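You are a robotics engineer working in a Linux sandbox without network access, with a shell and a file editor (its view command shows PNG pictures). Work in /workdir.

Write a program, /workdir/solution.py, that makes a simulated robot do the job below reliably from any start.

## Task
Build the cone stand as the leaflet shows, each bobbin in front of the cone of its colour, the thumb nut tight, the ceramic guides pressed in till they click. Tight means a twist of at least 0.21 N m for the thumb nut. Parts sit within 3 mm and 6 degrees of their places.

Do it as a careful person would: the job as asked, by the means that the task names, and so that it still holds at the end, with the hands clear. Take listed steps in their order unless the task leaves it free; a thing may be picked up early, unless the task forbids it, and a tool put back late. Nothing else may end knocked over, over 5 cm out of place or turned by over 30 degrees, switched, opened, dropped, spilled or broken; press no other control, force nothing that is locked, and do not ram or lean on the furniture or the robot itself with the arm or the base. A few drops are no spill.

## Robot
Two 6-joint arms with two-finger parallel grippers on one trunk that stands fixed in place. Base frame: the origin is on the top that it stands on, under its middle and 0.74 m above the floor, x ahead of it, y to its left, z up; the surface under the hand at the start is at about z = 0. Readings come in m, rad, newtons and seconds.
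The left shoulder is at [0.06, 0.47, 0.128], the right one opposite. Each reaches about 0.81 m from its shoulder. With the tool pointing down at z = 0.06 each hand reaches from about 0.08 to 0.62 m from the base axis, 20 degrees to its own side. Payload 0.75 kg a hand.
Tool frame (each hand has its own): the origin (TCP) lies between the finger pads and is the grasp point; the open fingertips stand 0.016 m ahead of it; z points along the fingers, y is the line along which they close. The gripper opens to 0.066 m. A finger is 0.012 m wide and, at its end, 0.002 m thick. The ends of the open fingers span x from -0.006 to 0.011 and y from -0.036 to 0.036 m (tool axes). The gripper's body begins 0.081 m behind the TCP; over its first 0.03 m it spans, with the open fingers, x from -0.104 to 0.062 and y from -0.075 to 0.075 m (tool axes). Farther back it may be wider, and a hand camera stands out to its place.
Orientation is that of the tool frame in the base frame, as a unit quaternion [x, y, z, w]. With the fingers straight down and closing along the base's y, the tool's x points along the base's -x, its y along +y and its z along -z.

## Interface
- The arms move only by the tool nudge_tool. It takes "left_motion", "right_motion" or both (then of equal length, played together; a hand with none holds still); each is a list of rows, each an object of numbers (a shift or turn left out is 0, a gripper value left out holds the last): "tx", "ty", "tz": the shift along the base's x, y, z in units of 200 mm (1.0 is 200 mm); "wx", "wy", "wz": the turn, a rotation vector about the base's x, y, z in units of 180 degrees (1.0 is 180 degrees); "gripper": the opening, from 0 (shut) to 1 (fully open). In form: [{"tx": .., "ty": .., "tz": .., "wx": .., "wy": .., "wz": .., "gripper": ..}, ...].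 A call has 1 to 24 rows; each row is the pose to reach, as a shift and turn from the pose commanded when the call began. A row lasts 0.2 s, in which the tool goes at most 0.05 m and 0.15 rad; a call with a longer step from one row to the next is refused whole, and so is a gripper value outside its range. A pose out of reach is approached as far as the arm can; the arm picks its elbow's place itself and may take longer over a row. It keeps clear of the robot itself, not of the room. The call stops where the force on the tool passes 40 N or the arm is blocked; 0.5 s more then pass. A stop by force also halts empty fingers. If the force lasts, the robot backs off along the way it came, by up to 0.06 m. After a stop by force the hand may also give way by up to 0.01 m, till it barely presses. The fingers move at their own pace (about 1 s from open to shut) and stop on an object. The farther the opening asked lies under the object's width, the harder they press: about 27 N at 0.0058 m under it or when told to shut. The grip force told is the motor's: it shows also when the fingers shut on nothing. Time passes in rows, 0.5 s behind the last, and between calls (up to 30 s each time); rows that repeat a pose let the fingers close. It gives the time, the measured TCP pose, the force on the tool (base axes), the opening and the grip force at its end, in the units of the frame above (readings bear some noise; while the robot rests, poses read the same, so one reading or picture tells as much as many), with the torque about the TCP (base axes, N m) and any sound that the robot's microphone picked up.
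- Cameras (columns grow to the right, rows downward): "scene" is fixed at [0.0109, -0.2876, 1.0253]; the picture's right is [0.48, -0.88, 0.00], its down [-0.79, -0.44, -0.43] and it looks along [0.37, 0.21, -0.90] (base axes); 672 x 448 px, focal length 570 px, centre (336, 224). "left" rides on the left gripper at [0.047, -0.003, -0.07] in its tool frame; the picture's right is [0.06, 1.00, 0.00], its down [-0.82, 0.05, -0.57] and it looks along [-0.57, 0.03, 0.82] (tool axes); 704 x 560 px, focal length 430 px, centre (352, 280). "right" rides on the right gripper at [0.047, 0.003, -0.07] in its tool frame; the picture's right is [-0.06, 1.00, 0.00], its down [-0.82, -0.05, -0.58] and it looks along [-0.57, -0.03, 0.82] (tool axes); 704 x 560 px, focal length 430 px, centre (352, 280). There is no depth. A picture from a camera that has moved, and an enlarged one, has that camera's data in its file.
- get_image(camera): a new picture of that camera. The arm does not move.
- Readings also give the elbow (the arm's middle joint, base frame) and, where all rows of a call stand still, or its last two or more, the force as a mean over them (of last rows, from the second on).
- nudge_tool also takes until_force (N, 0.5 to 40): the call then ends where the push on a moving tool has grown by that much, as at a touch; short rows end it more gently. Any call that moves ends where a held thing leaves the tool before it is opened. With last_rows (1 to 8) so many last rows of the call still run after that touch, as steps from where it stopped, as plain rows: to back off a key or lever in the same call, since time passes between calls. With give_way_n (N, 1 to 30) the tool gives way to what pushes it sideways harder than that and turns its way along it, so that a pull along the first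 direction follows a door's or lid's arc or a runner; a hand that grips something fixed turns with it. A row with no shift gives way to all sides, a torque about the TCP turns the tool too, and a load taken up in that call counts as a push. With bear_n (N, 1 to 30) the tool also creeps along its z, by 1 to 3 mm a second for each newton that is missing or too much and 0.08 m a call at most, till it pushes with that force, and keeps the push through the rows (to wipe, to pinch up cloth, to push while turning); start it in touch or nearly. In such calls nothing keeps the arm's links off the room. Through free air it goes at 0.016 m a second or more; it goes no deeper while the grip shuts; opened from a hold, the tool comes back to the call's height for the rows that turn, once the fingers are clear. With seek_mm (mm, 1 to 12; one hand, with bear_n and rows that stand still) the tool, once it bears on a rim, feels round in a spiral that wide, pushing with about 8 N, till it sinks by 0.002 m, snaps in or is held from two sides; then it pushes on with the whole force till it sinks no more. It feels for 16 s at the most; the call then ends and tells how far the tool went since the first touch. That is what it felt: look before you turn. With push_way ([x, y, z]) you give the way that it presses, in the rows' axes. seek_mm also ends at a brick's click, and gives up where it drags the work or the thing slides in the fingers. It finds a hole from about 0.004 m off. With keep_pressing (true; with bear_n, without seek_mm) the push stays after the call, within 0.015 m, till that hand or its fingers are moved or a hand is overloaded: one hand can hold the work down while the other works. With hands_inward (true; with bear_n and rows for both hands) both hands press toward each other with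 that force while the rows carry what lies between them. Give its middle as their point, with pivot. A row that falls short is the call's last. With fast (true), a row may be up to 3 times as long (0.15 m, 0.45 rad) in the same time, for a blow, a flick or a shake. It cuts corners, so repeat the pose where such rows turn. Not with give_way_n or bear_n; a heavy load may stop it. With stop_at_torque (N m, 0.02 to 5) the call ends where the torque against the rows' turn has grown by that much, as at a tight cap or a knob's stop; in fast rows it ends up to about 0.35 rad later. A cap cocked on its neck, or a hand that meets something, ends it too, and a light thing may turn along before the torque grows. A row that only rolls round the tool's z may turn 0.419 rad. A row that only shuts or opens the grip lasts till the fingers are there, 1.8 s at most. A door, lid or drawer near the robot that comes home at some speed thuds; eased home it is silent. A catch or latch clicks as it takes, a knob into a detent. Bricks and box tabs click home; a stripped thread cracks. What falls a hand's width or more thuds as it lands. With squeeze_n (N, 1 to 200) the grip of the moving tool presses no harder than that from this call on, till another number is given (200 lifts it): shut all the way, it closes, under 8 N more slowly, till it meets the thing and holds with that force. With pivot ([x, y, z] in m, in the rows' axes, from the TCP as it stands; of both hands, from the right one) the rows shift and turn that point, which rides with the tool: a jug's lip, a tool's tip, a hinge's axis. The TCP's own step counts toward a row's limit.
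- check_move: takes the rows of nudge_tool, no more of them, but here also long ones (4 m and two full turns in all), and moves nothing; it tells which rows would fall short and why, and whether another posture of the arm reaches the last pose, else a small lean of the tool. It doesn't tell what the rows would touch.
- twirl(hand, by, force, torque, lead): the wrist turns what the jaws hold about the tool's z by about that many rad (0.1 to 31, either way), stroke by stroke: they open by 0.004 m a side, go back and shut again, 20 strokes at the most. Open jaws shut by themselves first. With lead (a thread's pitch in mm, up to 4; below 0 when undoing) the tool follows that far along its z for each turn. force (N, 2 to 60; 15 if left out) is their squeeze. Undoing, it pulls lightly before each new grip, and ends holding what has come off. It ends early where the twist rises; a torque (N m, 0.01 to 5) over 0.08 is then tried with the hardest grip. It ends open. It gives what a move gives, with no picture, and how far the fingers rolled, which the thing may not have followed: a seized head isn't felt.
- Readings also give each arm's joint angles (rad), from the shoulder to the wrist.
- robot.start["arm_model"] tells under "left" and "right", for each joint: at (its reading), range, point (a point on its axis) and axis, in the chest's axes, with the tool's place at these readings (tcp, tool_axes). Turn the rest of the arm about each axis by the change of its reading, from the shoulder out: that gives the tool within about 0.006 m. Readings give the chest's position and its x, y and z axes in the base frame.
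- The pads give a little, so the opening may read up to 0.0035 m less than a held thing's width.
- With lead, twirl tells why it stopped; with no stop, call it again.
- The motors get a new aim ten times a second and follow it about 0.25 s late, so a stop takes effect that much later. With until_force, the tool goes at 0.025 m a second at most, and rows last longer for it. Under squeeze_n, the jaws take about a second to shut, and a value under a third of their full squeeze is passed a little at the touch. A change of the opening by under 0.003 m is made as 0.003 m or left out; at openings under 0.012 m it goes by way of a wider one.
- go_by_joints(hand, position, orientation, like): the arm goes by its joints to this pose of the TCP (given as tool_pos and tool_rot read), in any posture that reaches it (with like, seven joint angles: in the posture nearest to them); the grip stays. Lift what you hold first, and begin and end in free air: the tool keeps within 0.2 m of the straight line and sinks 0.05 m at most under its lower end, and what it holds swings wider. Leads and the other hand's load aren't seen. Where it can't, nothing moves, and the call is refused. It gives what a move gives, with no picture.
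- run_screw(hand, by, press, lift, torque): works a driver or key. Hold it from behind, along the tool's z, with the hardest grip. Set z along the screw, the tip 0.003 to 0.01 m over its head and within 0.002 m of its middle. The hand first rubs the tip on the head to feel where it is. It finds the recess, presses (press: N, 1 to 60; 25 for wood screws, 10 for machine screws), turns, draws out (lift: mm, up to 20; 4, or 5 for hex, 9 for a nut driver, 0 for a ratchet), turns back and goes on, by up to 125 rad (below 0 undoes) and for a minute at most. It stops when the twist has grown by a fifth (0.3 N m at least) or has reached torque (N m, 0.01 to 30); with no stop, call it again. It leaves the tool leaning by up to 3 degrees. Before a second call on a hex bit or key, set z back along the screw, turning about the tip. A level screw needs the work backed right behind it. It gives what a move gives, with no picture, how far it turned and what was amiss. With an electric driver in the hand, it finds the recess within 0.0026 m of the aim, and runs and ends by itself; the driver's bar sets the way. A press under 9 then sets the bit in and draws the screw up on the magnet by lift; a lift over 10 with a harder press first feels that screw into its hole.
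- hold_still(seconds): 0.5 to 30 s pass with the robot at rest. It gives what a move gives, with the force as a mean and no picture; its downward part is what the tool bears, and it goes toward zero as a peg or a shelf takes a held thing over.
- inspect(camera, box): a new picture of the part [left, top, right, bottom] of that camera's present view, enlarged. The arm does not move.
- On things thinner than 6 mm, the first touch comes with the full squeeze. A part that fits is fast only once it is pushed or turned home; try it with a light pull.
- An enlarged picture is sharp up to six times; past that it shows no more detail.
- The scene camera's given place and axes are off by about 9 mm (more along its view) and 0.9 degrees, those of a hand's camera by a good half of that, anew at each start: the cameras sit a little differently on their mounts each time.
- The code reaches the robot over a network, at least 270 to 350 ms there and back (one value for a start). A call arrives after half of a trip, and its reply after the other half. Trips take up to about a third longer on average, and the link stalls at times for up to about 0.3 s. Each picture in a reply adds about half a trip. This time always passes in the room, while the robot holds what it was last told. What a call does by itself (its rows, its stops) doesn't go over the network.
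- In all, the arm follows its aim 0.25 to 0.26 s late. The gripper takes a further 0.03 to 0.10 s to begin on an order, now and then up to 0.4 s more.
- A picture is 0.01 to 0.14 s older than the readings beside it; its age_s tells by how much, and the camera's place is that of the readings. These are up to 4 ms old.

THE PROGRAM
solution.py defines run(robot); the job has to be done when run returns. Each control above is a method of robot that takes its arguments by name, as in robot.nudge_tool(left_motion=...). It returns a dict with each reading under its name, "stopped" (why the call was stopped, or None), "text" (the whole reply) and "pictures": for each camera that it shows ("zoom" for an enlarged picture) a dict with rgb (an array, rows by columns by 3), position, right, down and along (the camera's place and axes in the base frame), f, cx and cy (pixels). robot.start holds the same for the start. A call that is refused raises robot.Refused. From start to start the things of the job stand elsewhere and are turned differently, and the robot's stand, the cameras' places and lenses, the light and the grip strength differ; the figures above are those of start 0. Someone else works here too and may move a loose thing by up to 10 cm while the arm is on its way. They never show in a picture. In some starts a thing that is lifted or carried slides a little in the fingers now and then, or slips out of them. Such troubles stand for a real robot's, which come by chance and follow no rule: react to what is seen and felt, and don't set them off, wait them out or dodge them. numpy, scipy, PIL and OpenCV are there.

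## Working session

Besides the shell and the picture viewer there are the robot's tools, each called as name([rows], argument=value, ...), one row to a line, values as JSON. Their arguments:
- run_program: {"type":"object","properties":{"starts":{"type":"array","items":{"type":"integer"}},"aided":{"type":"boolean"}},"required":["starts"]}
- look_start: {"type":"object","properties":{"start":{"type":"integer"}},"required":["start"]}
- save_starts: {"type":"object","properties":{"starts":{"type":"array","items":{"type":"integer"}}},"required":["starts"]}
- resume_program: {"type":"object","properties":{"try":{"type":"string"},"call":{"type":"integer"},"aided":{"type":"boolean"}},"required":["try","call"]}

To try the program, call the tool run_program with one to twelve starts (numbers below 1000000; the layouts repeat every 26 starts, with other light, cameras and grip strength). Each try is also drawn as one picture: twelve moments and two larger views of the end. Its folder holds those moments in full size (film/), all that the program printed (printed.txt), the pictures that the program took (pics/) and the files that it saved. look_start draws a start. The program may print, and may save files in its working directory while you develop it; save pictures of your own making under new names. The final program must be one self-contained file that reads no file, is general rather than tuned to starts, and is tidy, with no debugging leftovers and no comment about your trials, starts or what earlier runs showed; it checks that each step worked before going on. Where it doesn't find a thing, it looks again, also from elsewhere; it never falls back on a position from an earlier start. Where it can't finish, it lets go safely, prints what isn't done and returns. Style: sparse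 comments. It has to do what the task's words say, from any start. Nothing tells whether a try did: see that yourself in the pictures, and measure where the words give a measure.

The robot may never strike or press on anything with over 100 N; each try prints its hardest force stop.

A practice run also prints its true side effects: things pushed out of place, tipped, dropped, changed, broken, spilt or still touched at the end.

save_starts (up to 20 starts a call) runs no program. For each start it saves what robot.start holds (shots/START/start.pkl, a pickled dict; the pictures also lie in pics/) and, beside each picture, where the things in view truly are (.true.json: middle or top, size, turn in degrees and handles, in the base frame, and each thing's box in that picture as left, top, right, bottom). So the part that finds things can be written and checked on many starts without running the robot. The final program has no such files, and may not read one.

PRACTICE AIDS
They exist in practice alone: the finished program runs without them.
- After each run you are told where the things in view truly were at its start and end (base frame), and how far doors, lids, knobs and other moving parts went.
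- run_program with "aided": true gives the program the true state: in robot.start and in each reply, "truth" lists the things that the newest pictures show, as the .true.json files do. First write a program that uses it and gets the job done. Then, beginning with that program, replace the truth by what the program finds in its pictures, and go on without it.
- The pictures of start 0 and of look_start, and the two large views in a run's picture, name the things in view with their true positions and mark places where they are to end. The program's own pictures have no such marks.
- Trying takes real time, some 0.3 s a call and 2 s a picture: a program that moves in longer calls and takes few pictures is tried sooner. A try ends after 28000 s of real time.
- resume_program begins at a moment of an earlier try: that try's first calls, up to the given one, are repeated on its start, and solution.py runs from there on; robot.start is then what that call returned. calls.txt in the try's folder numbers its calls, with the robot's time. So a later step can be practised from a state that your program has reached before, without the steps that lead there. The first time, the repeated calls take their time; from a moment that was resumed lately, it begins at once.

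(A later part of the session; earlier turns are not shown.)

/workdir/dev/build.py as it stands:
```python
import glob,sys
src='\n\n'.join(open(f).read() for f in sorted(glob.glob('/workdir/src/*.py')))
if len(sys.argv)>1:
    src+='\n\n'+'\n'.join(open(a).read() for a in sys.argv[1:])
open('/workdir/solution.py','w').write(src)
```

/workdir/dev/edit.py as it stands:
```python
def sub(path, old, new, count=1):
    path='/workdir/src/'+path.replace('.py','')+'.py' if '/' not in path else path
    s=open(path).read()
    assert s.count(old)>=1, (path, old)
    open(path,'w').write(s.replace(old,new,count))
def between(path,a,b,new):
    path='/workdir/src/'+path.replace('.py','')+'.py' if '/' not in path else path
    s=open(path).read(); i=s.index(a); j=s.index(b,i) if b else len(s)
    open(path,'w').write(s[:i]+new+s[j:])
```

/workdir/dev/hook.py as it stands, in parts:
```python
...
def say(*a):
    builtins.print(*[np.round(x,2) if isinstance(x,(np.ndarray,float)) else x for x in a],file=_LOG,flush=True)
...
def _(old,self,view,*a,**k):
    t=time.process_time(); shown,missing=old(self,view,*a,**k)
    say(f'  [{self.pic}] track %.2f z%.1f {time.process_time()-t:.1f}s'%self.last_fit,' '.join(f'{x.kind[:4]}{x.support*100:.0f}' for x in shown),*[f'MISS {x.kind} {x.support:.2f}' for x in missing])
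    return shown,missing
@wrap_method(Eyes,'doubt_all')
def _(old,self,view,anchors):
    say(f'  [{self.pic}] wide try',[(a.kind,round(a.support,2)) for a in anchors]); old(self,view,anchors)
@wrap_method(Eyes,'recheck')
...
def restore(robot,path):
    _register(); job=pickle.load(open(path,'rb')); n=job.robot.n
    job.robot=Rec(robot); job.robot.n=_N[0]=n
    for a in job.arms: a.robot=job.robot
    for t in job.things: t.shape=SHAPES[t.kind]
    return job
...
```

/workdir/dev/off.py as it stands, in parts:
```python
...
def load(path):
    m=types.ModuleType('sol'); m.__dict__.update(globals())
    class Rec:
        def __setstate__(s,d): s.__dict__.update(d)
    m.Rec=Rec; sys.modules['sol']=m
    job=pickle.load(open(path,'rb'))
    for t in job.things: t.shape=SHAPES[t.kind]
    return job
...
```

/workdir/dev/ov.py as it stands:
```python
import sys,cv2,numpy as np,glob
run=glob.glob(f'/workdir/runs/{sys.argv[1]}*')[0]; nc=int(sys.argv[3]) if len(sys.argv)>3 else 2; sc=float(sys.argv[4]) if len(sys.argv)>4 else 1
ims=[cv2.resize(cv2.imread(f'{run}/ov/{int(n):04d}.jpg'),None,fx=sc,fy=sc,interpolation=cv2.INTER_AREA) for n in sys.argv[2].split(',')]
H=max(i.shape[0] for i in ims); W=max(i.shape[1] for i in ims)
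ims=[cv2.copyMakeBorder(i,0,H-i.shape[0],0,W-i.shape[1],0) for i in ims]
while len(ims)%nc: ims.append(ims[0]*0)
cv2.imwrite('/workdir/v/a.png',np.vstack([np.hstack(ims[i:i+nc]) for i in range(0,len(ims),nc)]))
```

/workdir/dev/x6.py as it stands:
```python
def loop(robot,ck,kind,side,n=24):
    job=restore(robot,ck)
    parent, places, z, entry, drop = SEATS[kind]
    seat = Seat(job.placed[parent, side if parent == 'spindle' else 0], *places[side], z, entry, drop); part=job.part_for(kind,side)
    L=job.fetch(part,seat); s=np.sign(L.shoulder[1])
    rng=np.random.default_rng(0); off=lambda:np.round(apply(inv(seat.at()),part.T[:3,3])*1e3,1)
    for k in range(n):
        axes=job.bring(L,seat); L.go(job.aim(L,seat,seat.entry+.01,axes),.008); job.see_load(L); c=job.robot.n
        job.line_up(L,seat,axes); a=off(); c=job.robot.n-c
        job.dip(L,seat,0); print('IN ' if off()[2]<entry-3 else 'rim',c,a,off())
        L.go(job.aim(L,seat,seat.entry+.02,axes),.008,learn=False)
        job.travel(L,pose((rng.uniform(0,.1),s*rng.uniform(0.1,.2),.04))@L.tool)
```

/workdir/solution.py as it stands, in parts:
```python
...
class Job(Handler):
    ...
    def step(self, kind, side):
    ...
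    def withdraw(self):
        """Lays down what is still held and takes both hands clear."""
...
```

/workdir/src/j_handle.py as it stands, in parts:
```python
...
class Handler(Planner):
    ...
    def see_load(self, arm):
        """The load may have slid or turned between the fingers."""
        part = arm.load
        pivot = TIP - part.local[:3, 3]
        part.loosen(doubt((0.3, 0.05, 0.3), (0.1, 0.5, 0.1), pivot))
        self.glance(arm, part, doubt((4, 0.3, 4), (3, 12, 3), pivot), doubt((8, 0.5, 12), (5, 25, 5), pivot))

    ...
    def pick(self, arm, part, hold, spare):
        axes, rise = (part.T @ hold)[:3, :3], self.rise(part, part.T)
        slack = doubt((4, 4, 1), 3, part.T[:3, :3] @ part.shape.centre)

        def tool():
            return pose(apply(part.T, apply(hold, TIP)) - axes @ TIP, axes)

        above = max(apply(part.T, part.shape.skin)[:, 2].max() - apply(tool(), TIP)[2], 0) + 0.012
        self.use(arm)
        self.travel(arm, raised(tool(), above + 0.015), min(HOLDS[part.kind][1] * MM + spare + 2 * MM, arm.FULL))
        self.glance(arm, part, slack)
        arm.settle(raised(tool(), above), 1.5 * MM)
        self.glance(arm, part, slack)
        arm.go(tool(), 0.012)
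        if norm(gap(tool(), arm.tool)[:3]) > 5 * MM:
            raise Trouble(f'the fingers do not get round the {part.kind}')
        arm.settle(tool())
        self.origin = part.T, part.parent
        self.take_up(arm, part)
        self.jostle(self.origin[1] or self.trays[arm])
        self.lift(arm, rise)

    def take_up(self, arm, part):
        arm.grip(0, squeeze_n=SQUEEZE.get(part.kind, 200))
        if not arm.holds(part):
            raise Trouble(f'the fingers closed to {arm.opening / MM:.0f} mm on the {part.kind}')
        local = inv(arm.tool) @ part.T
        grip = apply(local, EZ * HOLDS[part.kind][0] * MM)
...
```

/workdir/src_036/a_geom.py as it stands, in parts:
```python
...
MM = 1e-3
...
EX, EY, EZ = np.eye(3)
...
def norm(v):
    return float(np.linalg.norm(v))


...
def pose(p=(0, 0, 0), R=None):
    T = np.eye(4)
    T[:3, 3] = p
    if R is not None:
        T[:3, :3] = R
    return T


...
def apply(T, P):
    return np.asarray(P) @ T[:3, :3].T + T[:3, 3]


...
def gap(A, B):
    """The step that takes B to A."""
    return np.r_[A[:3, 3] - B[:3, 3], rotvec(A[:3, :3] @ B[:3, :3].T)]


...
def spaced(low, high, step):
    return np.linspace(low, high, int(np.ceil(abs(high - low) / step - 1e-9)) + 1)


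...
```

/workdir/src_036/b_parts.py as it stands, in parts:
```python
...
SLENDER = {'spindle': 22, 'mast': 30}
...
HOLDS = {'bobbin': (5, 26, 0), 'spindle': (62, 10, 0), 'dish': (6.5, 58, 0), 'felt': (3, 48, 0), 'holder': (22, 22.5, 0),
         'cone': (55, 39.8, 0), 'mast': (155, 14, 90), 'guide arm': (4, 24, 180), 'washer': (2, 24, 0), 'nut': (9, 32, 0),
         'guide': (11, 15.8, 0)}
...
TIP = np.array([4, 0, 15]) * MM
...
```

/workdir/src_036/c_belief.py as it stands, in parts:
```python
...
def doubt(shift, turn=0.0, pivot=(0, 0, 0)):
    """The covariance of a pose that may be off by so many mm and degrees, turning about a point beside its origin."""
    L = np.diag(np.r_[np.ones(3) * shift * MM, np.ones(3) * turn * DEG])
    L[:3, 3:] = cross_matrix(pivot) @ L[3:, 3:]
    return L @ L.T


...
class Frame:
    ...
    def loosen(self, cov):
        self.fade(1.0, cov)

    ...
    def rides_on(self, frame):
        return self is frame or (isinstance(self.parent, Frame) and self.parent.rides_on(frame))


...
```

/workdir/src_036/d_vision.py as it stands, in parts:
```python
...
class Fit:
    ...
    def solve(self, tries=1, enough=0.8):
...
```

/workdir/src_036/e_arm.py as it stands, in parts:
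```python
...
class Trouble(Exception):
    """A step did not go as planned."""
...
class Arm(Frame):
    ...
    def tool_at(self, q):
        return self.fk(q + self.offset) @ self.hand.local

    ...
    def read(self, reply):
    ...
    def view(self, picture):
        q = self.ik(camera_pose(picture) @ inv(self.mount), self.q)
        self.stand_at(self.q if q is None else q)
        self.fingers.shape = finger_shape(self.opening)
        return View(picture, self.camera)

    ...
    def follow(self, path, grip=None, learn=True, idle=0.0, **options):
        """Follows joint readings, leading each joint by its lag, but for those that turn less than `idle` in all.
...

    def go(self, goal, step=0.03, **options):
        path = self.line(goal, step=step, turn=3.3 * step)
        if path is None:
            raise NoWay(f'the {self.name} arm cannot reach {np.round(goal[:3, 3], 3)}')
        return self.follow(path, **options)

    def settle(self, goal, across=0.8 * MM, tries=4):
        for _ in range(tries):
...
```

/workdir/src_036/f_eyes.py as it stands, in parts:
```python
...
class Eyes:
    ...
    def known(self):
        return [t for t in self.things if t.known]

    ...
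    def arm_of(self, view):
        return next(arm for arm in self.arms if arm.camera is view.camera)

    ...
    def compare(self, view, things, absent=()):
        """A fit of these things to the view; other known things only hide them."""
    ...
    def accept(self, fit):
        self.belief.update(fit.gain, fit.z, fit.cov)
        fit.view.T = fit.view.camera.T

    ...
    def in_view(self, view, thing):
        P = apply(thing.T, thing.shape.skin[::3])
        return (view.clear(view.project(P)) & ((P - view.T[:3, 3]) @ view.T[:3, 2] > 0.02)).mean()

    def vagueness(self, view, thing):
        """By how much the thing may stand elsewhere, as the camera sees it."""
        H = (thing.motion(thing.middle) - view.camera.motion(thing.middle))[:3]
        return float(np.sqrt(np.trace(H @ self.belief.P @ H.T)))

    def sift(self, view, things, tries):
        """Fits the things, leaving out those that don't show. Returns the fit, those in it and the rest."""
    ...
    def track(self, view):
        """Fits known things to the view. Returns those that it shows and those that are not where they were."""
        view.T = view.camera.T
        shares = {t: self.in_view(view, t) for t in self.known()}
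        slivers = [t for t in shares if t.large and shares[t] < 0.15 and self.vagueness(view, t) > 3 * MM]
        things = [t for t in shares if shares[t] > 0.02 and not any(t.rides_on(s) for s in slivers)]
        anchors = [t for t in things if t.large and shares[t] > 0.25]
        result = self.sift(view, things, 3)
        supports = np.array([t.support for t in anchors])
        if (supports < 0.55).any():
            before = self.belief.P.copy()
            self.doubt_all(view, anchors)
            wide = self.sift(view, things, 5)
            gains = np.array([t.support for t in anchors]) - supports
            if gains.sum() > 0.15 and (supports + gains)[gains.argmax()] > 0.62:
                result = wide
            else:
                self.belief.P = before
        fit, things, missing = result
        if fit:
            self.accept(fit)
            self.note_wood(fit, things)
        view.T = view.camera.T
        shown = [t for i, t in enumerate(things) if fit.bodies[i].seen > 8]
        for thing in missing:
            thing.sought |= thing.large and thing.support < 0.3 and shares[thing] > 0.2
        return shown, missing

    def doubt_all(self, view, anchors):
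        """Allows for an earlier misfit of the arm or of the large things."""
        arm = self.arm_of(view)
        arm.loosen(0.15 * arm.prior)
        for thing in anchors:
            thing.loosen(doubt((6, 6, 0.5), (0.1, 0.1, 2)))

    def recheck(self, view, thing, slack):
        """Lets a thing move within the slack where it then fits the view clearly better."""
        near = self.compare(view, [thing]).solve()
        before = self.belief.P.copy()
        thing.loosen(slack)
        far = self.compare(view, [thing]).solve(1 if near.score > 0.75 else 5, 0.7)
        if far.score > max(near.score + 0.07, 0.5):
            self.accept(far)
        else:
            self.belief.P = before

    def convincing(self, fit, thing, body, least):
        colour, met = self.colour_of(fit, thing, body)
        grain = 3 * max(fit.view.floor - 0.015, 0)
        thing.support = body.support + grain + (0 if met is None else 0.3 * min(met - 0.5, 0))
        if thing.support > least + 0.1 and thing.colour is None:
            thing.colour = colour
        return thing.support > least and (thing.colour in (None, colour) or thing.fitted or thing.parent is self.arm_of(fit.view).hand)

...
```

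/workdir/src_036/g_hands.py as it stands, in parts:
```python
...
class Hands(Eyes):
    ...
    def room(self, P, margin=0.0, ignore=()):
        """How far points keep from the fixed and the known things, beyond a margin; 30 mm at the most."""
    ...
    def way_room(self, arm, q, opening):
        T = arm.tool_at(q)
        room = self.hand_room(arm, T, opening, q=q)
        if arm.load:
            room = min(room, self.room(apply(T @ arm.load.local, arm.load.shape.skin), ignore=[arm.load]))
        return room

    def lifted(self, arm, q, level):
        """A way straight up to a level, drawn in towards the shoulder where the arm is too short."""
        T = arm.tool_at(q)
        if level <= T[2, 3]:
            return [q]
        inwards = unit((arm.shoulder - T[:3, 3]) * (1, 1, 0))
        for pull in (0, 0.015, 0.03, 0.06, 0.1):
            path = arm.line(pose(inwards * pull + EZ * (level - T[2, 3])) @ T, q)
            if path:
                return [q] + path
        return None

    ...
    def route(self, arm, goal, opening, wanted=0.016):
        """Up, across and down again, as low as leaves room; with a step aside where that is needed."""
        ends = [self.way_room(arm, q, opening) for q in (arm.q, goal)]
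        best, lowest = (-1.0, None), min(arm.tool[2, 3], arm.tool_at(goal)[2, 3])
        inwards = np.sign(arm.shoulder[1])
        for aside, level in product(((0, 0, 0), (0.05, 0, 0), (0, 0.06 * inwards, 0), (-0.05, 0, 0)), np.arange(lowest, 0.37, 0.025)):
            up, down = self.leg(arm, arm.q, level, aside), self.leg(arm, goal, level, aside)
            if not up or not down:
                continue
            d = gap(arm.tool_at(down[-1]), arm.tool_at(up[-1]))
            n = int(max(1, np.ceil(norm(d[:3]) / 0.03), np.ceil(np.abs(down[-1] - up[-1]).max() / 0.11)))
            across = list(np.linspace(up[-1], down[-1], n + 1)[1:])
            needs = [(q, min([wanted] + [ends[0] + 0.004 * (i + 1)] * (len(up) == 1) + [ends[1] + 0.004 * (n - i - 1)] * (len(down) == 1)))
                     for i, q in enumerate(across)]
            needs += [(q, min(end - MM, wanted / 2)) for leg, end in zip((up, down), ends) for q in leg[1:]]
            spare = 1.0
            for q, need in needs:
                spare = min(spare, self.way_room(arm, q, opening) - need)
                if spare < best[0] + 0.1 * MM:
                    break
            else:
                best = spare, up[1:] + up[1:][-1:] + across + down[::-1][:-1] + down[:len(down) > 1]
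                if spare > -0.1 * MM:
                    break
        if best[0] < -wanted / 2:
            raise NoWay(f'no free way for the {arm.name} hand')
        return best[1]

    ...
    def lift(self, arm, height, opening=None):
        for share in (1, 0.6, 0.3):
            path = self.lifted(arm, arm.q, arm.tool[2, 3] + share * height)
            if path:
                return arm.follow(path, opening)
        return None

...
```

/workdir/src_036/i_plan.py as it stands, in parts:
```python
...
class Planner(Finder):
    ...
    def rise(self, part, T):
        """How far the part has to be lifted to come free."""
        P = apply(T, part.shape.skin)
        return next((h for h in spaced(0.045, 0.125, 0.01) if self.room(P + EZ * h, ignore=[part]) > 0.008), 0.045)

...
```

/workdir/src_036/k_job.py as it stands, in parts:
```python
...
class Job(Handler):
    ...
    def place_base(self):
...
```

```bash
cd /workdir; cp -r src src_042; python3 - <<'E'
exec(open('/workdir/dev/edit.py').read())
sub('f_eyes','''        arm.loosen(0.15 * arm.prior)
        for thing in anchors:
            thing.loosen(doubt((6, 6, 0.5), (0.1, 0.1, 2)))''','''        arm.loosen(0.06 * arm.prior)
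        for thing in anchors:
            thing.loosen(doubt((15, 15, 0.5), (0.1, 0.1, 4)) if thing.support < 0.55 else doubt((3, 3, 0.5), (0.1, 0.1, 1)))''')
between('f_eyes','    def recheck(','    def convincing(','''    def recheck(self, view, thing, slack):
        """Lets a thing move within the slack where it then fits the view clearly better. A long load may have slid far."""
        near = self.compare(view, [thing]).solve()
        before, fits = (self.belief.P.copy(), thing.local), []
        slides = spaced(0, thing.shape.high[2] - HOLDS[thing.kind][0] * MM, 0.008)[:-1] if thing is self.arm_of(view).load else [0]
        thing.loosen(slack)
        for slide in [0] if near.score > 0.75 else slides:
            thing.local = before[1] @ pose(-EZ * slide)
            fits.append((self.compare(view, [thing]).solve(1 if slide or near.score > 0.75 else 5, 0.7), thing.local))
        far, thing.local = max(fits, key=lambda fit: fit[0].score)
        if far.score > max(near.score + 0.07, 0.5):
            self.accept(far)
        else:
            self.belief.P, thing.local = before

''')
sub('g_hands','''    def lifted(self''','''    def slide_room(self, arm, q):
        """The room that the load would have after a long slide between the fingers."""
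        T = arm.tool_at(q)
        P = apply(T @ arm.load.local, arm.load.shape.skin)
        return self.room(P - EZ * np.clip(P[:, 2].max() - apply(T, TIP)[2], 0, 0.05), ignore=[arm.load])

    def lifted(self''')
sub('g_hands','''            spare = 1.0
            for q, need in needs:''','''            spare = min(0.1 * (self.slide_room(arm, q) - wanted / 2) for q in across) if arm.load else 1.0
            for q, need in needs:''')
sub('e_arm','''        return self.follow(path, **options)

    def settle''','''        stopped = self.follow(path, learn=learn)
        if stopped and learn:
            raise Trouble(f'the {self.name} hand met something')
        return stopped

    def settle''')
sub('e_arm','def go(self, goal, step=0.03, **options):\n','def go(self, goal, step=0.03, learn=True):\n')
sub('j_handle','''        arm.go(tool(), 0.012)
        if norm(gap(tool(), arm.tool)[:3]) > 5 * MM:
            raise Trouble(f'the fingers do not get round the {part.kind}')
        arm.settle(tool())
''','''        arm.go(tool(), 0.012)
        arm.settle(tool(), 4 * MM, 1)
        if norm(gap(tool(), arm.tool)[:3]) > 5 * MM:
            raise Trouble(f'the fingers do not get round the {part.kind}')
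        arm.settle(tool())
''')
sub('j_handle','''        self.lift(arm, rise)

    def take_up''','''        self.lift(arm, rise)
        if part.kind in SLENDER:
            self.see_load(arm)
            if self.way_room(arm, arm.q, arm.opening) < 5 * MM:
                self.lift(arm, self.rise(part, part.T))

    def take_up''')
E
grep -n "def spaced" -A4 src/a_geom.py; grep -n "\.go(" src/*.py | grep -v "learn=False" | cut -c1-170; grep -h "not get round" -B4 runs/036_start2[345]*/log.txt | grep -v track | cut -c1-150 | head -60
```

```text
97:def spaced(low, high, step):
98-    return np.linspace(low, high, int(np.ceil(abs(high - low) / step - 1e-9)) + 1)
99-
100-
101-# ---------------------------------------------------------------- solids
src/e_arm.py:285:            self.go(goal, 0.015)
src/j_handle.py:58:        arm.go(tool(), 0.012)
src/j_handle.py:135:        arm.go(self.aim(arm, seat, seat.entry + 0.01, axes), 0.008)
src/j_handle.py:180:        arm.go(self.aim(arm, spot, spot.drop + 6 * MM, axes), 0.01)
src/k_job.py:76:        arm.go(base.T @ hold, 0.012)
src/k_job.py:162:                arm.go(self.nut_hold(arm, nut), 0.012)
src/k_job.py:277:            arm.go(bar.T @ beyond @ hold, 0.012)
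      109 go miss [-2.1  0.5 -3.1] [-0.1  0.4 -0.1] F [ 1. -0. -1.] 23.8
      110 go miss [-1.1  0.7 -1.5] [ 0.1  0.2 -0.2] F [-2.  2. -4.] 23.8
      112 go miss [0.4 0.6 5. ] [-0.3 -0.3  0. ] F [ 1. -1.  1.] 23.8
!! the fingers do not get round the spindle; trying again
--
      162 go miss [-0.2  0.4 -1. ] [ 0.1  0.1 -0.2] F [ 4. -5. -1.] 23.6
      164 go miss [0.4 0.  5.6] [-0.3 -0.3  0. ] F [-0. -1.  2.] 23.6
!! the fingers do not get round the spindle; trying again
--
      391 go miss [-2.1  0.9 -7.5] [0.7 0.9 0.1] F [-6.  8. -2.] 36.0
      392 go miss [-0.6 -0.3 -0.7] [0.1 0.2 0.1] F [ 1.  0. -2.] 36.0
      394 go miss [ 0.2 -1.   6.2] [-0.5 -0.2  0.1] F [-7. 10.  0.] 36.0
!! the fingers do not get round the holder; trying again
--
      108 go miss [ 0.  -0.1 -0.3] [0.2 0.3 0.2] F [ 5. -7.  1.] 23.7
      110 go miss [ 0.4 -0.1  5.3] [-0.4 -0.4 -0.2] F [ 1. -2.  2.] 23.7
!! the fingers do not get round the spindle; trying again
--
      105 go miss [-0.2 -0.3 -0.3] [ 0.  -0.2 -0.1] F [ 4. -7.  0.] 24.4
      107 go miss [ 0.2 -0.3  5.6] [-0.6 -0.2 -0. ] F [ 1. -3.  3.] 24.4
!! the fingers do not get round the spindle; trying again
--
      324 go miss [ 1.3 -7.5 26.9] [ 0.6 -2.9 -3. ] F [-6. -0.  4.] 57.3
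!! >> nudge_tool stopped in row 4 (right hand): the force on the tool passed its limit at 55 None
      326 go miss [ 1.8 -7.4 67.2] [ 0.8 -4.4 -4. ] F [-9. -4.  1.] 54.8
!! the fingers do not get round the dish; trying again
--
  [354] recheck moved dish [-5.59 26.93  0.67] [2.25 0.43 0.85] score 0.74
!! >> nudge_tool stopped in row 4 (right hand): the force on the tool passed its limit at 52 None
      355 go miss [  7.  -26.2  68.6] [ 1.1 -5.3 -3.4] F [-8. -3.  2.] 65.3
!! the fingers do not get round the dish; trying again
--
  [394] recheck moved dish [ 6.25  0.22 -0.13] [-0.96  0.02 -1.71] score 0.76
!! >> nudge_tool stopped in row 5 (right hand): the force on the tool passed its limit at 54 None
      395 go miss [-12.8  10.   53.1] [ 0.6 -3.2  0.4] F [-5. -1.  6.] 47.9
!! the fingers do not get round the dish; trying again
--
      593 go miss [-0.4 -1.5  0.3] [-0.5  0.  -0.2] F [-2.  2.  1.] 65.9
      594 go miss [ 0.3 -0.4 -0.5] [ 0.  -0.1  0.1] F [-3.  4.  1.] 65.9
      596 go miss [ 3.5  1.  10.5] [ 0.1 -0.7 -0.2] F [-8.  8.  9.] 65.5
!! the fingers do not get round the dish; trying again
```

```bash
cd /workdir; grep -n "class Squashed" -A22 src/a_geom.py; for r in 038 039 040 041 042; do echo $r; grep -E "IN|rim" runs/${r}_start240/printed.txt | cut -c1-100 | awk '{$1="";print}' | head -26; done
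```

```text
275:class Squashed(Shape):
276-    """A soft shape, pressed to a share of its width along one way."""
277-
278-    def __init__(self, shape, way, share):
279-        super().__init__(*shape.solids)
280-        self.press = np.eye(3) - (1 - share) * np.outer(way, way)
281-        self.undo = np.linalg.inv(self.press)
282-
283-    def edges(self, eye, depth_step):
284-        e = super().edges(self.undo @ eye, depth_step)
285-        return np.c_[e[:, :3] @ self.press, unit(e[:, 3:6] @ self.press), e[:, 6]]
286-
287-    def hit(self, eye, D):
288-        return super().hit(self.undo @ eye, D @ self.undo)
038
039
040
041
 IN [ 0.9 -0.1 20.3] [ 0.5 -0.7 13.7]
 IN [-0. 0.7 23.8] [-0.1 0.5 23.7] [ 0.7 -0.9 10.5]
 IN [ 0.2 0.1 21.1] [ 0.5 -0.5 12. ]
 IN [-0.4 0.1 24.1] [-0.3 -0.4 24. ] [ 0.2 -2. 10.2]
 IN [-0.6 -0. 18. ] [ 0.3 -0.5 11.3]
 rim [-0. 0.7 21.8] [-0.1 0.5 22. ] [-0. -3.3 16.6]
 IN [-0.1 -0.2 20.3] [ 0.4 -0.5 14. ]
 IN [ 0.4 -0.4 24. ] [ 0.4 -0.4 23.8] [ 0.7 -0.5 11.7]
 rim [ 0.1 0.6 21.1] [ 0.1 -3.1 17.5]
 IN [ 0.8 0.1 21.8] [ 0.8 0.3 22.1] [ 0.5 -0.4 12.8]
 rim [-0.2 -0.1 21.1] [-0.2 -3.9 17. ]
 rim [ 0.2 0.2 20.4] [ 0.2 0.6 20.6] [-0.4 -3.4 17.6]
 IN [-0.3 0.3 22.7] [ 0.2 0.1 11.4]
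 IN [-0.3 -0.6 21.4] [-0.2 -0.2 21.2] [ 0.6 0. 11.6]
 IN [ 0.6 -0.1 22.2] [ 0.2 -0.6 11.7]
 IN [ 0.3 -0.6 22.2] [ 0.3 -0.4 22. ] [ 0.4 0.1 10.6]
 IN [-0.4 0.4 20.1] [ 0.2 -0.7 10.3]
 IN [ 0.2 0.2 22.2] [ 0.2 0.2 21.9] [ 0.2 -0.8 10.9]
 rim [-0.6 -0.4 20.9] [-0.7 -3.7 17.6]
 IN [ 0.5 -0. 21.7] [ 0.6 -0.1 22.2] [ 0.4 -0.5 12.2]
 IN [-0.1 -0.5 23.2] [ 0.7 0.4 11. ]
 rim [ 0.3 -0.8 23.1] [ 0.2 -1. 23.3] [ 0.2 -3.3 15.5]
 IN [ 0.1 -0.5 20.8] [ 0.7 -0.6 12.3]
 rim [ 0.5 0.3 21.9] [ 0.4 -0.2 22.2] [-0.2 -3.8 17. ]
042
 IN 4 [-0.7 -1.1 26.2] [ 0.8 0.5 10.5]
 IN 1 [-0.5 -0.6 22.8] [ 0.3 0.5 12.3]
 IN 2 [-0.1 -0.3 21.9] [ 0.4 0.8 14.7]
 IN 2 [-0.2 -1. 22.5] [0.7 0.5 9.7]
 IN 3 [-0.3 -0.9 21.6] [ 0.9 -0.1 10.8]
 IN 3 [-0.3 -1.7 24.2] [0.7 0.3 9.4]
 IN 1 [-0.2 -1.5 25.2] [0.6 0.3 7.6]
 IN 1 [-0.2 -1. 22.4] [0.5 0.2 9. ]
 IN 4 [ 0.5 -1.6 23.9] [ 0.5 -0. 11.3]
 IN 2 [ 0.1 -1.2 20.9] [ 0.7 -0.1 12.4]
 rim 4 [-0.2 0.2 22.6] [ 0.2 -0.4 16. ]
 rim 3 [-0.6 -1. 23.5] [ 0.2 -0.4 15.3]
 IN 1 [-0.5 -0.8 22.1] [ 0.4 -0.3 12.8]
 rim 1 [ 0. -0.5 18.4] [ 0.5 -0.5 16.2]
 IN 1 [ 0. -0.9 24.5] [ 0.5 -0.1 13.7]
 IN 4 [ 0.3 -0.4 23.5] [ 0.5 0.5 11. ]
```

```bash
cd /workdir; cat > dev/x8.py <<'E'
def run(robot):
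    job=restore(robot,'/workdir/runs/036_start249/ck/0141_spindle1.pkl')
    for _ in range(2):
        job.step(*job.todo[0]); job.todo.pop(0)
    job.withdraw()
E
python3 dev/build.py dev/hook.py dev/x8.py; python3 -c "import ast;ast.parse(open('solution.py').read())"
```

```text
(no output)
```

resume_program(try="036_start249", call=141)

```text
start 249: the program ran to its end; ended at 385 s after 61 calls; force stops 0; side effects: none; picture: runs/043_start249/film.png
truly, at the start (base frame, m): cone stand base middle [0.314, -0.116, 0.021], turned -22.0 degrees; square mast middle [0.453, -0.441, 0.121], turned -69.0 degrees; spindle middle [0.355, 0.09, 0.062], turned 90.0 degrees; cone dish middle [0.355, 0.265, 0.015], turned 90.0 degrees; felt pad middle [0.273, 0.162, 0.02], turned 90.0 degrees; cone holder middle [0.277, 0.285, 0.027], turned 90.0 degrees; brown thread cone middle [0.44, 0.175, 0.05], turned 90.0 degrees; large brown bobbin middle [0.397, -0.467, 0.015], turned 45.0 degrees; spindle middle [0.435, 0.09, 0.062], turned 90.0 degrees; cone dish middle [0.355, 0.175, 0.015], turned 90.0 degrees; felt pad middle [0.273, 0.084, 0.02], turned 90.0 degrees; cone holder middle [0.277, 0.228, 0.027], turned 90.0 degrees; blue thread cone middle [0.44, 0.265, 0.05], turned 90.0 degrees; large blue bobbin middle [0.369, -0.43, 0.015], turned 111.0 degrees; guide arm middle [0.288, -0.428, 0.022], turned -69.0 degrees; thick washer middle [0.422, -0.372, 0.019], turned 111.0 degrees
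truly, at the end (base frame, m): cone stand base middle [0.213, -0.073, 0.021], turned 7.0 degrees; square mast middle [0.453, -0.441, 0.121], turned -69.0 degrees; spindle middle [0.144, -0.071, 0.067], turned 49.0 degrees; cone dish middle [0.355, 0.266, 0.015], turned 90.0 degrees; felt pad middle [0.273, 0.163, 0.02], turned 90.0 degrees; cone holder middle [0.277, 0.286, 0.027], turned 90.0 degrees; brown thread cone middle [0.44, 0.176, 0.05], turned 90.0 degrees; large brown bobbin middle [0.193, -0.121, 0.02], turned 94.0 degrees; spindle middle [0.279, -0.056, 0.067], turned 75.0 degrees; cone dish middle [0.144, -0.071, 0.038], turned 12.0 degrees; felt pad middle [0.273, 0.085, 0.02], turned 90.0 degrees; cone holder middle [0.277, 0.229, 0.027], turned 90.0 degrees; blue thread cone middle [0.44, 0.266, 0.05], turned 90.0 degrees; large blue bobbin middle [0.244, -0.115, 0.02], turned 141.0 degrees; guide arm middle [0.288, -0.428, 0.022], turned -69.0 degrees; thick washer middle [0.422, -0.372, 0.019], turned 111.0 degrees
```

```bash
cd /workdir; cat runs/043_start249/printed.txt; cut -c1-170 runs/043_start249/log.txt | head -70
```

```text
== checkpoint spindle1 call 141 cpu 1 02:09:00
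  [143] track 0.88 z2.5 0.5s left92 spin76 cone91 cone78
    off [172.  125.9  -4.9] tilt 0.1
plan spindle left Seat tilt 15 take -38 at [438.  88.  62.] 0.1s
  [145] track 0.83 z1.3 0.3s left85 spin80
      146 go miss [ 1.5  0.1 -1. ] [-0.2  0.2  0.2] F [ 6. -7.  1.] 24.4
  [147] track 0.85 z1.0 0.2s left88 spin82
      148 go miss [ 0.5  0.4 -1.3] [ 0.1 -0.   0. ] F [-1.  1.  1.] 24.4
      149 go miss [-0.1 -0.  -2.3] [-0.1 -0.   0.1] F [ 7. -6.  0.] 24.4
      150 go miss [-0.9 -0.1 -1.6] [ 0.   0.2 -0.3] F [ 4. -4. -0.] 24.4
      151 go miss [-0.5  0.2 -1.2] [0.  0.2 0.2] F [ 1.  0. -2.] 24.4
  152 grip 8.6
  [154] recheck moved spindle [ 8.39 -0.26 34.61] [0.14 0.69 0.06] score 0.84
  [154] track 0.87 z0.7 0.1s left89 spin84 cone72
  [157] track 0.82 z3.1 0.3s base68 righ94 bobb74 bobb79 mast83 wash59 nut80 spin87
      158 go miss [ 0.1 -0.3 -3.7] [0.2 0.1 0. ] F [-1.  2. -1.] 8.6
  [159] track 0.81 z1.3 0.3s base66 righ92 bobb73 bobb74 mast88 wash57 nut76 spin94
    off [-0.4 -0.8 22.8] tilt 0.6
    off [-0.5  0.3 16.8] tilt 0.0
      164 go miss [-0.7  1.9 -2.5] [0.5 0.2 0.1] F [-2.  6. -4.] 8.6
  [165] track 0.82 z1.1 0.3s base69 righ92 bobb71 bobb76 mast83 wash60 nut81 spin90
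    off [ 0.5 -0.7 23.5] tilt 0.8
    off [-0.7  2.4 11. ] tilt 0.7
  [168] track 0.81 z1.0 0.4s base69 righ94 bobb70 bobb74 mast84 wash63 nut80 spin89
    off [ 0.2  1.6 10.4] tilt 0.4
    off [ 0.2  1.6 10.4] tilt 0.4
      169 go miss [-0.3 -0.4  1.8] [-0.1 -0.  -0.1] F [-1.  3. -2.] 8.6
  [170] track 0.79 z2.0 0.3s base66 righ94 bobb71 bobb73 mast89 wash59 nut79 spin92
    off [0.2 0.3 1.3] tilt 0.1
  171 grip 15.8
  [173] track 0.81 z1.6 0.3s base72 righ90 bobb72 bobb77 mast83 wash62 nut76 spin87
    off [ 0.3  0.1 -0.2] tilt 0.5
== checkpoint dish0 call 173 cpu 8 02:09:57
  [175] track 0.90 z2.5 0.3s left92 dish89 dish92 felt85 felt86 cone90 cone82
    off [238.9 220.2 -21.9] tilt 0.2
plan dish left Seat tilt 15 take -4 at [358. 174.  14.] 0.7s
  [177] track 0.88 z2.3 0.4s left88 dish88 dish85 cone89
      178 go miss [ 0.2 -1.2 -2.1] [ 0.   0.1 -0.3] F [ 1. -1.  2.] 65.3
  [179] track 0.86 z1.6 0.3s left90 dish86 dish70 cone86 cone83
      180 go miss [-0.5  0.6 -2.5] [ 0.  -0.  -0.4] F [ 0. -1.  1.] 65.3
      181 go miss [-0.3  0.4  2. ] [-0.5 -0.2  0.3] F [-1.  1. -3.] 65.3
      182 go miss [-0.3  0.8 -0.1] [ 0.1 -0.1 -0.2] F [-2.  3. -1.] 65.3
      183 go miss [-0.6  0.4 -0.2] [ 0.   0.1 -0.2] F [-4.  4. -0.] 65.3
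  184 grip 56.7
  [187] track 0.81 z2.8 0.5s base75 righ94 bobb61 guid76 guid69 guid62 spin89 spin42 dish87
      188 go miss [ 1.9  1.3 -0.3] [0.3 0.  0.1] F [-1.  6. -2.] 56.7
  [189] track 0.82 z1.2 0.4s base79 righ93 bobb73 guid77 guid71 guid68 spin80 spin63 dish88
    off [-0.1 -0.3 90.3] tilt 0.4
    off [-0.3 -1.5 78.7] tilt 0.7
  [195] track 0.81 z2.2 0.5s base78 righ94 bobb72 guid76 guid68 guid77 spin64 dish87
    off [ 0.1 -1.  77.5] tilt 0.7
    off [ 0.1 -1.  77.5] tilt 0.7
      196 go miss [-1.1 -0.2  0.6] [0.1 0.1 0.1] F [0. 2. 1.] 56.7
  [197] track 0.76 z2.2 0.8s base63 righ84 guid74 guid68 guid68 spin85 dish82 MISS bobbin 0.40
    off [-0.2  0.7  0. ] tilt 0.2
  198 grip 63.6
  [200] track 0.75 z2.3 0.5s base74 righ90 bobb44 guid75 guid64 guid72 spin81 dish88
    off [-0.2  0.4 -0.1] tilt 0.4
```

```bash
cd /workdir; cat > dev/x8.py <<'E'
def run(robot):
    job=restore(robot,'/workdir/runs/036_start250/ck/0030_base.pkl')
    job.place_base()
    for _ in range(3):
        job.step(*job.todo[0]); job.todo.pop(0)
    job.withdraw()
E
python3 dev/build.py dev/hook.py dev/x8.py
```

```text
(no output)
```

resume_program(try="036_start250", call=30)

```text
start 250: the program ran to its end; ended at 395 s after 162 calls; force stops 0; side effects: none; picture: runs/044_start250/film.png
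truly, at the start (base frame, m): cone stand base middle [0.319, -0.08, 0.021], turned -156.0 degrees; square mast middle [0.429, -0.402, 0.121], turned -87.0 degrees; spindle middle [0.33, 0.126, 0.062], turned 81.0 degrees; cone dish middle [0.358, 0.299, 0.015], turned 81.0 degrees; felt pad middle [0.26, 0.21, 0.02], turned 81.0 degrees; brown thread cone middle [0.427, 0.197, 0.05], turned 81.0 degrees; large brown bobbin middle [0.355, -0.42, 0.015], turned 93.0 degrees; spindle middle [0.409, 0.114, 0.062], turned 81.0 degrees; cone dish middle [0.343, 0.21, 0.015], turned 81.0 degrees; felt pad middle [0.248, 0.133, 0.02], turned 81.0 degrees; cone holder middle [0.257, 0.277, 0.027], turned -132.0 degrees; blue thread cone middle [0.441, 0.286, 0.05], turned 81.0 degrees; large blue bobbin middle [0.336, -0.351, 0.015], turned 118.0 degrees; guide arm middle [0.276, -0.339, 0.022], turned -87.0 degrees; thick washer middle [0.421, -0.327, 0.019], turned 93.0 degrees; thumb nut middle [0.417, -0.257, 0.018], turned 93.0 degrees
truly, at the end (base frame, m): cone stand base middle [0.223, -0.063, 0.021], turned -159.0 degrees; square mast middle [0.429, -0.402, 0.121], turned -87.0 degrees; spindle middle [0.29, -0.048, 0.067], turned 70.0 degrees; cone dish middle [0.358, 0.299, 0.015], turned 81.0 degrees; felt pad middle [0.26, 0.211, 0.02], turned 81.0 degrees; cone holder middle [0.268, 0.369, 0.022], turned 106.0 degrees; brown thread cone middle [0.427, 0.197, 0.05], turned 81.0 degrees; large brown bobbin middle [0.231, -0.012, 0.02], turned 101.0 degrees; spindle middle [0.409, 0.114, 0.062], turned 81.0 degrees; cone dish middle [0.343, 0.211, 0.015], turned 81.0 degrees; felt pad middle [0.248, 0.134, 0.02], turned 81.0 degrees; cone holder middle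 [0.257, 0.278, 0.027], turned -132.0 degrees; blue thread cone middle [0.442, 0.286, 0.05], turned 81.0 degrees; large blue bobbin middle [0.182, -0.031, 0.02], turned -176.0 degrees; guide arm middle [0.275, -0.339, 0.022], turned -87.0 degrees; thick washer middle [0.42, -0.327, 0.019], turned 93.0 degrees
```

```bash
cd /workdir; cat runs/044_start250/printed.txt; grep -v "go miss\|  off " runs/044_start250/log.txt | cut -c1-190 | head -90
```

```text
== checkpoint base call 30 cpu 1 02:12:12
  [33] wide try [('base', 0.75), ('left tray', -0.02), ('right tray', 0.83)]
  [33] track 0.82 z3.4 2.1s base80 left88 righ89 nut76 guid81 spin65 felt71 cone86
  [35] track 0.81 z1.8 0.4s base82
  38 grip 28.6
  44 grip 45.8
  [47] track 0.82 z2.1 0.8s base83 left89 righ82 guid81 nut75 guid82 spin79 spin70 dish70 dish72 felt80 felt82 cone83 cone84
base [223.27 -59.7   -0.65] -159.22 0.57
== checkpoint bobbin0 call 47 cpu 7 02:12:40
  [49] track 0.80 z3.3 0.4s righ89 bobb73 bobb74 mast77 guid84 wash76 guid64
plan bobbin right Seat tilt 8 take 56 at [ 352. -418.   15.] 1.4s
  [51] track 0.76 z3.0 0.3s righ71 bobb80 guid78 wash83 nut67
  [53] track 0.78 z1.5 0.3s righ74 bobb83 guid60 wash85 nut65
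  55 grip 24.2
  [59] track 0.81 z2.9 0.3s base77 left83 bobb90 spin74 dish75 dish71 felt85 cone57
  [61] track 0.81 z1.1 0.3s base80 left83 bobb83 spin77 dish71 dish66 felt81 cone47
  [66] track 0.82 z0.8 0.3s base82 left84 bobb84 spin74 dish69 dish54 felt84
  [72] track 0.81 z0.8 0.4s base82 left83 bobb84 spin75 dish70 dish65 felt84 cone42
  [76] track 0.80 z1.1 0.3s base77 left83 bobb82 spin76 dish70 dish65 felt85 felt73 cone49
  [80] track 0.81 z0.5 0.3s base82 left84 bobb83 spin75 dish71 dish65 felt86 cone53
  [85] track 0.81 z0.9 0.2s base78 left82 bobb84 spin66 dish67 dish49 felt82 felt76
  [87] track 0.80 z1.1 0.3s base70 left83 bobb81 dish64 felt84 felt74
  [89] track 0.81 z0.8 0.2s base69 left86 bobb75 dish58 felt86 felt77
  90 grip 32.2
  [92] track 0.78 z1.9 0.4s base77 left85 bobb80 spin80 dish71 dish71 felt83 felt81 cone64
== checkpoint bobbin1 call 92 cpu 18 02:13:58
  [94] track 0.84 z1.6 0.4s righ91 bobb78 mast89 guid83 wash80 nut81 guid66 guid70
plan bobbin right Seat tilt -0 take 14 at [ 334. -349.   15.] 0.0s
  [96] track 0.81 z1.8 0.3s righ86 bobb80 wash86 guid71
  [98] track 0.80 z1.6 0.2s righ80 bobb81 wash86 guid70
  101 grip 23.9
  [104] track 0.80 z3.2 0.4s base84 left72 bobb78 bobb67 felt85 felt66
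  [106] track 0.80 z1.6 0.2s base83 left73 bobb79 bobb56 felt83
  [111] track 0.80 z0.8 0.2s base82 left73 bobb79 felt85
  [115] track 0.80 z0.7 0.2s base84 left74 bobb78 bobb65 felt83
  [120] track 0.80 z0.9 0.2s base83 left74 bobb79 felt81
  [125] track 0.80 z1.2 0.2s base83 left66 bobb79 felt81
  [127] track 0.77 z0.9 0.2s base78 left62 bobb78 felt73
  128 grip 32.0
  [130] track 0.81 z1.6 0.2s base82 left66 bobb83 felt76
== checkpoint spindle0 call 130 cpu 25 02:14:58
  [133] wide try [('base', 0.1), ('left tray', 0.06)]
  [133] track 0.87 z3.1 1.8s left94 spin84 spin75 dish88 dish92 cone89 cone91 MISS base 0.11 MISS bobbin 0.10
  [136] wide try [('base', 0.81), ('left tray', 0.08)]
  [136] track 0.80 z2.7 3.4s base81 left85 bobb79 bobb80 guid77 spin68 spin74 dish70 dish72 felt78 cone86 cone85 MISS right tray 0.33 MISS guide arm 0.33 MISS nut 0.32
  [139] wide try [('base', 0.12), ('left tray', 0.09)]
  [139] track 0.88 z2.6 1.7s left95 spin87 spin78 dish86 dish91 cone89 cone92 MISS base 0.16 MISS bobbin -0.10
plan spindle left Seat tilt 15 take -58 at [300. 105.  60.] 0.0s
  [141] track 0.81 z3.3 0.3s base69 left92 bobb82 spin86 spin68 cone89
  [143] track 0.82 z1.1 0.3s base71 left93 bobb84 spin88 spin64 cone90
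  147 grip 8.6
  [149] track 0.82 z1.3 0.4s base74 left91 bobb82 spin85 spin75 cone89
  [151] wide try [('base', 0.83), ('right tray', 0.08)]
  [151] track 0.79 z3.5 0.8s base83 spin76 MISS right tray 0.20 MISS mast 0.16
  [153] wide try [('base', 0.82), ('right tray', 0.09)]
  [153] track 0.79 z1.1 1.2s base82 spin75 MISS right tray 0.19 MISS mast 0.15
  [157] wide try [('base', 0.82), ('right tray', 0.07)]
  [157] track 0.79 z1.0 0.9s base82 spin78 MISS right tray -0.05 MISS mast 0.29 MISS guide 0.03
  [164] wide try [('base', 0.8), ('right tray', 0.05)]
  [164] track 0.76 z1.7 1.1s base81 guid45 spin77 MISS right tray 0.06 MISS mast 0.23
  [168] wide try [('base', 0.82), ('right tray', 0.08)]
  [168] track 0.79 z1.1 1.3s base82 spin79 MISS right tray 0.25 MISS mast 0.02 MISS guide 0.20
  [173] wide try [('base', 0.83), ('right tray', 0.07)]
  [173] track 0.80 z0.6 0.9s base83 spin79 MISS right tray 0.11 MISS mast 0.16 MISS guide 0.47
  [179] wide try [('base', 0.83), ('right tray', 0.11)]
  [179] track 0.81 z1.3 0.9s base83 spin83 MISS right tray 0.01 MISS mast 0.16 MISS guide 0.49
  [182] recheck moved spindle [-2.54 -0.1   1.16] [ 0.13 -1.7   0.07] score 0.76
  [182] wide try [('base', 0.83), ('right tray', 0.11)]
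  [182] track 0.80 z1.2 0.9s base82 spin78 MISS right tray 0.21 MISS mast 0.10 MISS guide 0.26
  [184] wide try [('base', 0.8), ('right tray', 0.13)]
  [184] track 0.76 z1.8 1.2s base80 spin68 MISS right tray 0.22 MISS mast 0.09 MISS guide 0.03 MISS guide 0.39
  [186] wide try [('base', 0.8), ('right tray', 0.14)]
  [186] track 0.75 z1.9 2.3s base80 spin66 MISS right tray 0.15 MISS mast 0.06 MISS guide 0.13 MISS guide 0.23
  [188] recheck moved spindle [ 2.72  0.11 -0.92] [-0.1   1.68 -0.02] score 0.73
  [188] wide try [('base', 0.78), ('right tray', 0.1)]
  [188] track 0.75 z1.2 1.8s base79 spin73 MISS right tray 0.17 MISS mast 0.10 MISS guide 0.09 MISS guide 0.22
  189 grip 15.6
  [191] wide try [('base', 0.86), ('right tray', 0.04)]
  [191] track 0.83 z1.0 2.3s base85 spin87 MISS right tray 0.15 MISS mast 0.15 MISS guide 0.05 MISS guide 0.11
```

```bash
cd /workdir; python3 dev/ov.py 036_start250 19,21,26,30 2 0.8; grep -h "FOUND left tray" -B2 -A1 runs/03[3-6]_start*/log.txt | grep -E "track" | cut -c1-70 | paste - - | head -60
```

```text
  [18] track 0.73 z2.4 0.0s 	  [20] track 0.84 z1.4 0.6s left88 spin67 spin78 dish73 dish77 felt82 
  [17] track 0.77 z2.1 0.0s 	  [19] track 0.88 z1.2 0.9s left96 spin78 dish91 dish89 felt90 felt85 
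  [16] track 0.77 z1.2 0.0s 	  [18] track 0.84 z1.1 0.7s left89 spin74 dish85 dish84 felt87 felt88 
  [16] track 0.81 z1.9 0.0s 	  [18] track 0.87 z2.2 0.8s left96 spin71 spin63 dish85 dish88 felt86 
  [18] track 0.84 z2.5 0.0s 	  [20] track 0.85 z1.5 0.6s left89 spin72 spin78 dish81 felt85 felt89 
  [18] track 0.63 z1.3 0.4s base63	  [20] track 0.85 z2.4 0.6s base66 left93 spin71 dish86 dish83 felt83 
  [17] track 0.81 z1.8 0.0s 	  [19] track 0.87 z2.0 1.1s base76 left96 spin73 spin75 dish88 dish85 
  [16] track 0.79 z2.0 0.2s base82	  [18] track 0.88 z2.3 0.5s left98 spin81 dish89 dish91 felt89 felt88 
  [16] track 0.77 z1.3 0.4s base78	  [18] track 0.87 z1.8 0.6s base75 left95 spin72 spin74 dish89 dish89 
  [16] track 0.82 z1.9 0.0s 	  [18] track 0.86 z2.9 0.5s base60 left94 spin77 dish89 dish86 felt86 
  [18] track 0.81 z2.6 0.0s 	  [20] track 0.89 z0.9 0.5s base74 left99 spin73 spin82 dish91 dish93 
  [18] track 0.81 z2.7 0.0s 	  [20] track 0.86 z1.7 0.9s left92 spin68 dish84 dish81 felt86 felt86 
  [16] track 0.82 z2.0 0.0s 	  [18] track 0.89 z0.8 0.6s left92 spin74 dish89 dish86 felt87 felt84 
  [18] track 0.74 z2.2 0.2s base76	  [20] track 0.81 z2.1 0.5s base65 left91 spin72 dish80 dish77 felt80 
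  [16] track 0.80 z2.3 0.0s 	  [18] track 0.84 z2.0 0.5s left94 spin62 dish84 dish81 felt81 felt85 
  [18] track 0.83 z1.3 0.2s base83	  [20] track 0.87 z1.6 0.6s base73 left93 spin64 spin76 dish90 dish84 
  [18] track 0.83 z1.8 0.0s 	  [20] track 0.85 z1.8 0.4s left94 spin68 spin66 dish84 dish84 felt84 
  [16] track 0.80 z2.1 0.0s 	  [18] track 0.83 z1.1 0.7s left89 spin73 dish83 dish79 felt83 felt86 
  [17] track 0.81 z2.5 0.0s 	  [19] track 0.87 z3.9 0.4s left93 spin77 spin62 dish87 dish88 felt87 
  [178] track 0.74 z0.8 3.5s base76 MISS left tray -0.01 MISS dish 0.0	  [262] track 0.84 z1.2 0.5s base80 righ93 mast76 wash87 nut78 dish66 
  [303] track 0.79 z1.3 1.2s base75 righ84 bobb78 bobb81 guid91 spin71	  [305] track 0.78 z5.3 0.5s  MISS dish 0.12
  [19] track 0.56 z2.0 0.3s base58	  [21] track 0.86 z6.0 0.8s left92 spin60 spin79 dish88 dish83 felt88 
  [18] track 0.79 z1.2 0.2s base79	  [20] track 0.87 z1.2 0.8s base69 left94 spin69 spin71 dish88 dish82 
  [16] track 0.80 z2.0 0.0s 	  [18] track 0.89 z2.1 0.4s left91 spin72 spin77 dish90 dish90 felt87 
  [18] track 0.90 z1.4 0.2s base91	  [20] track 0.87 z1.8 0.8s base77 left90 spin76 dish89 dish87 felt86 
  [19] track 0.76 z1.6 0.2s base76	  [21] track 0.88 z2.1 0.7s base56 left94 spin71 dish88 dish88 felt86 
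```

View /workdir/v/a.png

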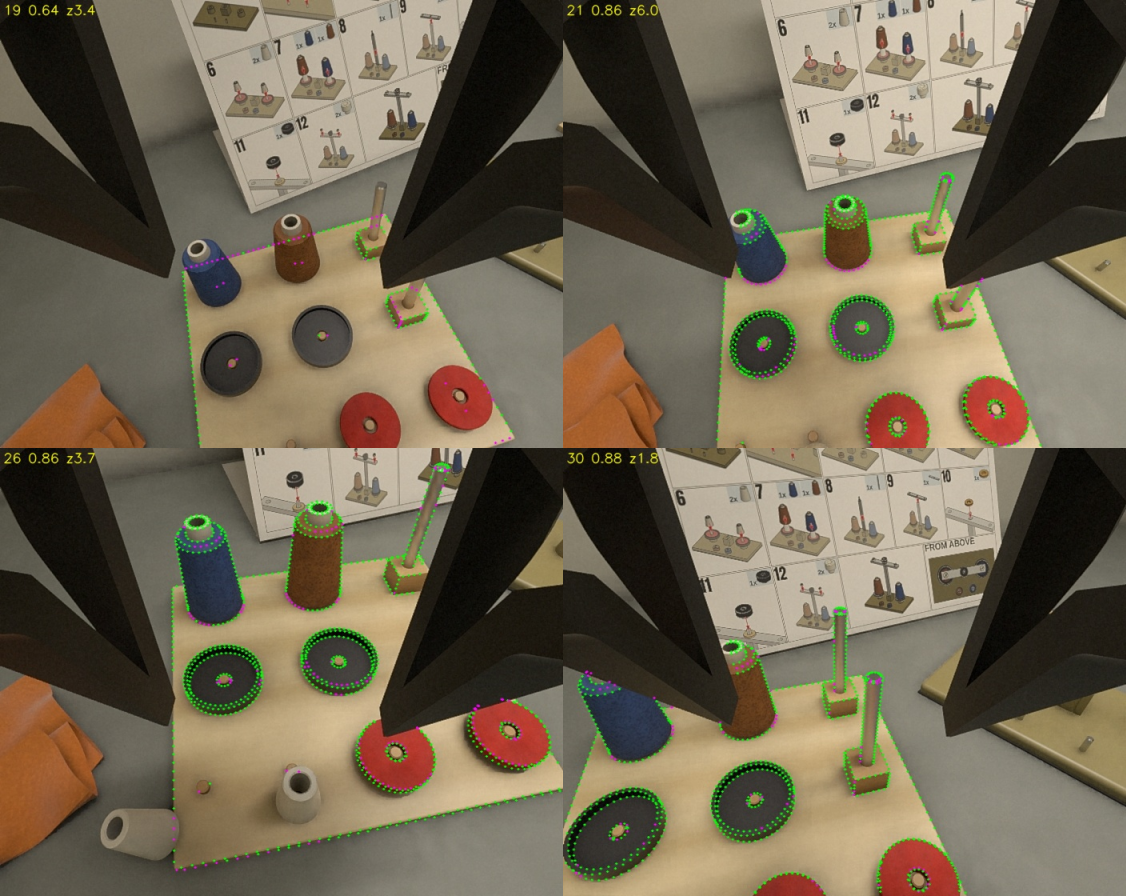

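```bash
cd /workdir; python3 - <<'E'
exec(open('/workdir/dev/edit.py').read())
between('f_eyes','        slivers = [','        fit, things, missing = result','''        vaguest = {t: 3 * MM if shares[t] < 0.15 else 0.02 if shares[t] < 0.6 else np.inf for t in shares if t.large}
        slivers = [t for t in vaguest if self.vagueness(view, t) > vaguest[t]]
        things = [t for t in shares if shares[t] > 0.02 and not any(t.rides_on(s) for s in slivers)]
        anchors = [t for t in things if t.large and shares[t] > 0.25]
        result = self.sift(view, things, 3)
        supports = np.array([t.support for t in anchors])
        for share in (0.05, 0.6):
            if (supports < 0.55).any():
                before = self.belief.P.copy()
                self.doubt_all(view, anchors, share)
                wide = self.sift(view, things, 5)
                gains = np.array([t.support for t in anchors]) - supports
                if gains.sum() > 0.15 and (supports + gains)[gains.argmax()] > 0.62:
                    result, supports = wide, supports + gains
                else:
                    self.belief.P = before
''')
between('f_eyes','    def doubt_all','    def recheck','''    def doubt_all(self, view, anchors, share):
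        """Allows for an earlier misfit of the arm or of the large things."""
        arm = self.arm_of(view)
        arm.loosen(share * arm.prior)
        for thing in anchors:
            thing.loosen(doubt((13, 13, 0.5), (0.1, 0.1, 3.5)) * (1 if thing.support < 0.55 else 0.4 * share))

''')
sub('/workdir/dev/hook.py','''def _(old,self,view,anchors):
    say(f'  [{self.pic}] wide try',[(a.kind,round(a.support,2)) for a in anchors]); old(self,view,anchors)''','''def _(old,self,view,anchors,share):
    say(f'  [{self.pic}] wide try',[(a.kind,round(a.support,2)) for a in anchors],share); old(self,view,anchors,share)''')
sub('/workdir/dev/hook.py','''    t=time.process_time(); shown,missing=old(self,view,*a,**k)
''','''    view.T=view.camera.T; vg=[f'{x.kind[0]}{self.in_view(view,x):.2f}/{self.vagueness(view,x)*1e3:.0f}' for x in self.known() if x.large and self.vagueness(view,x)>6*MM and self.in_view(view,x)>.1]
    if vg: say('     vague',*vg)
    t=time.process_time(); shown,missing=old(self,view,*a,**k)
''')
E
python3 dev/build.py dev/hook.py dev/x8.py
```

```text
(no output)
```

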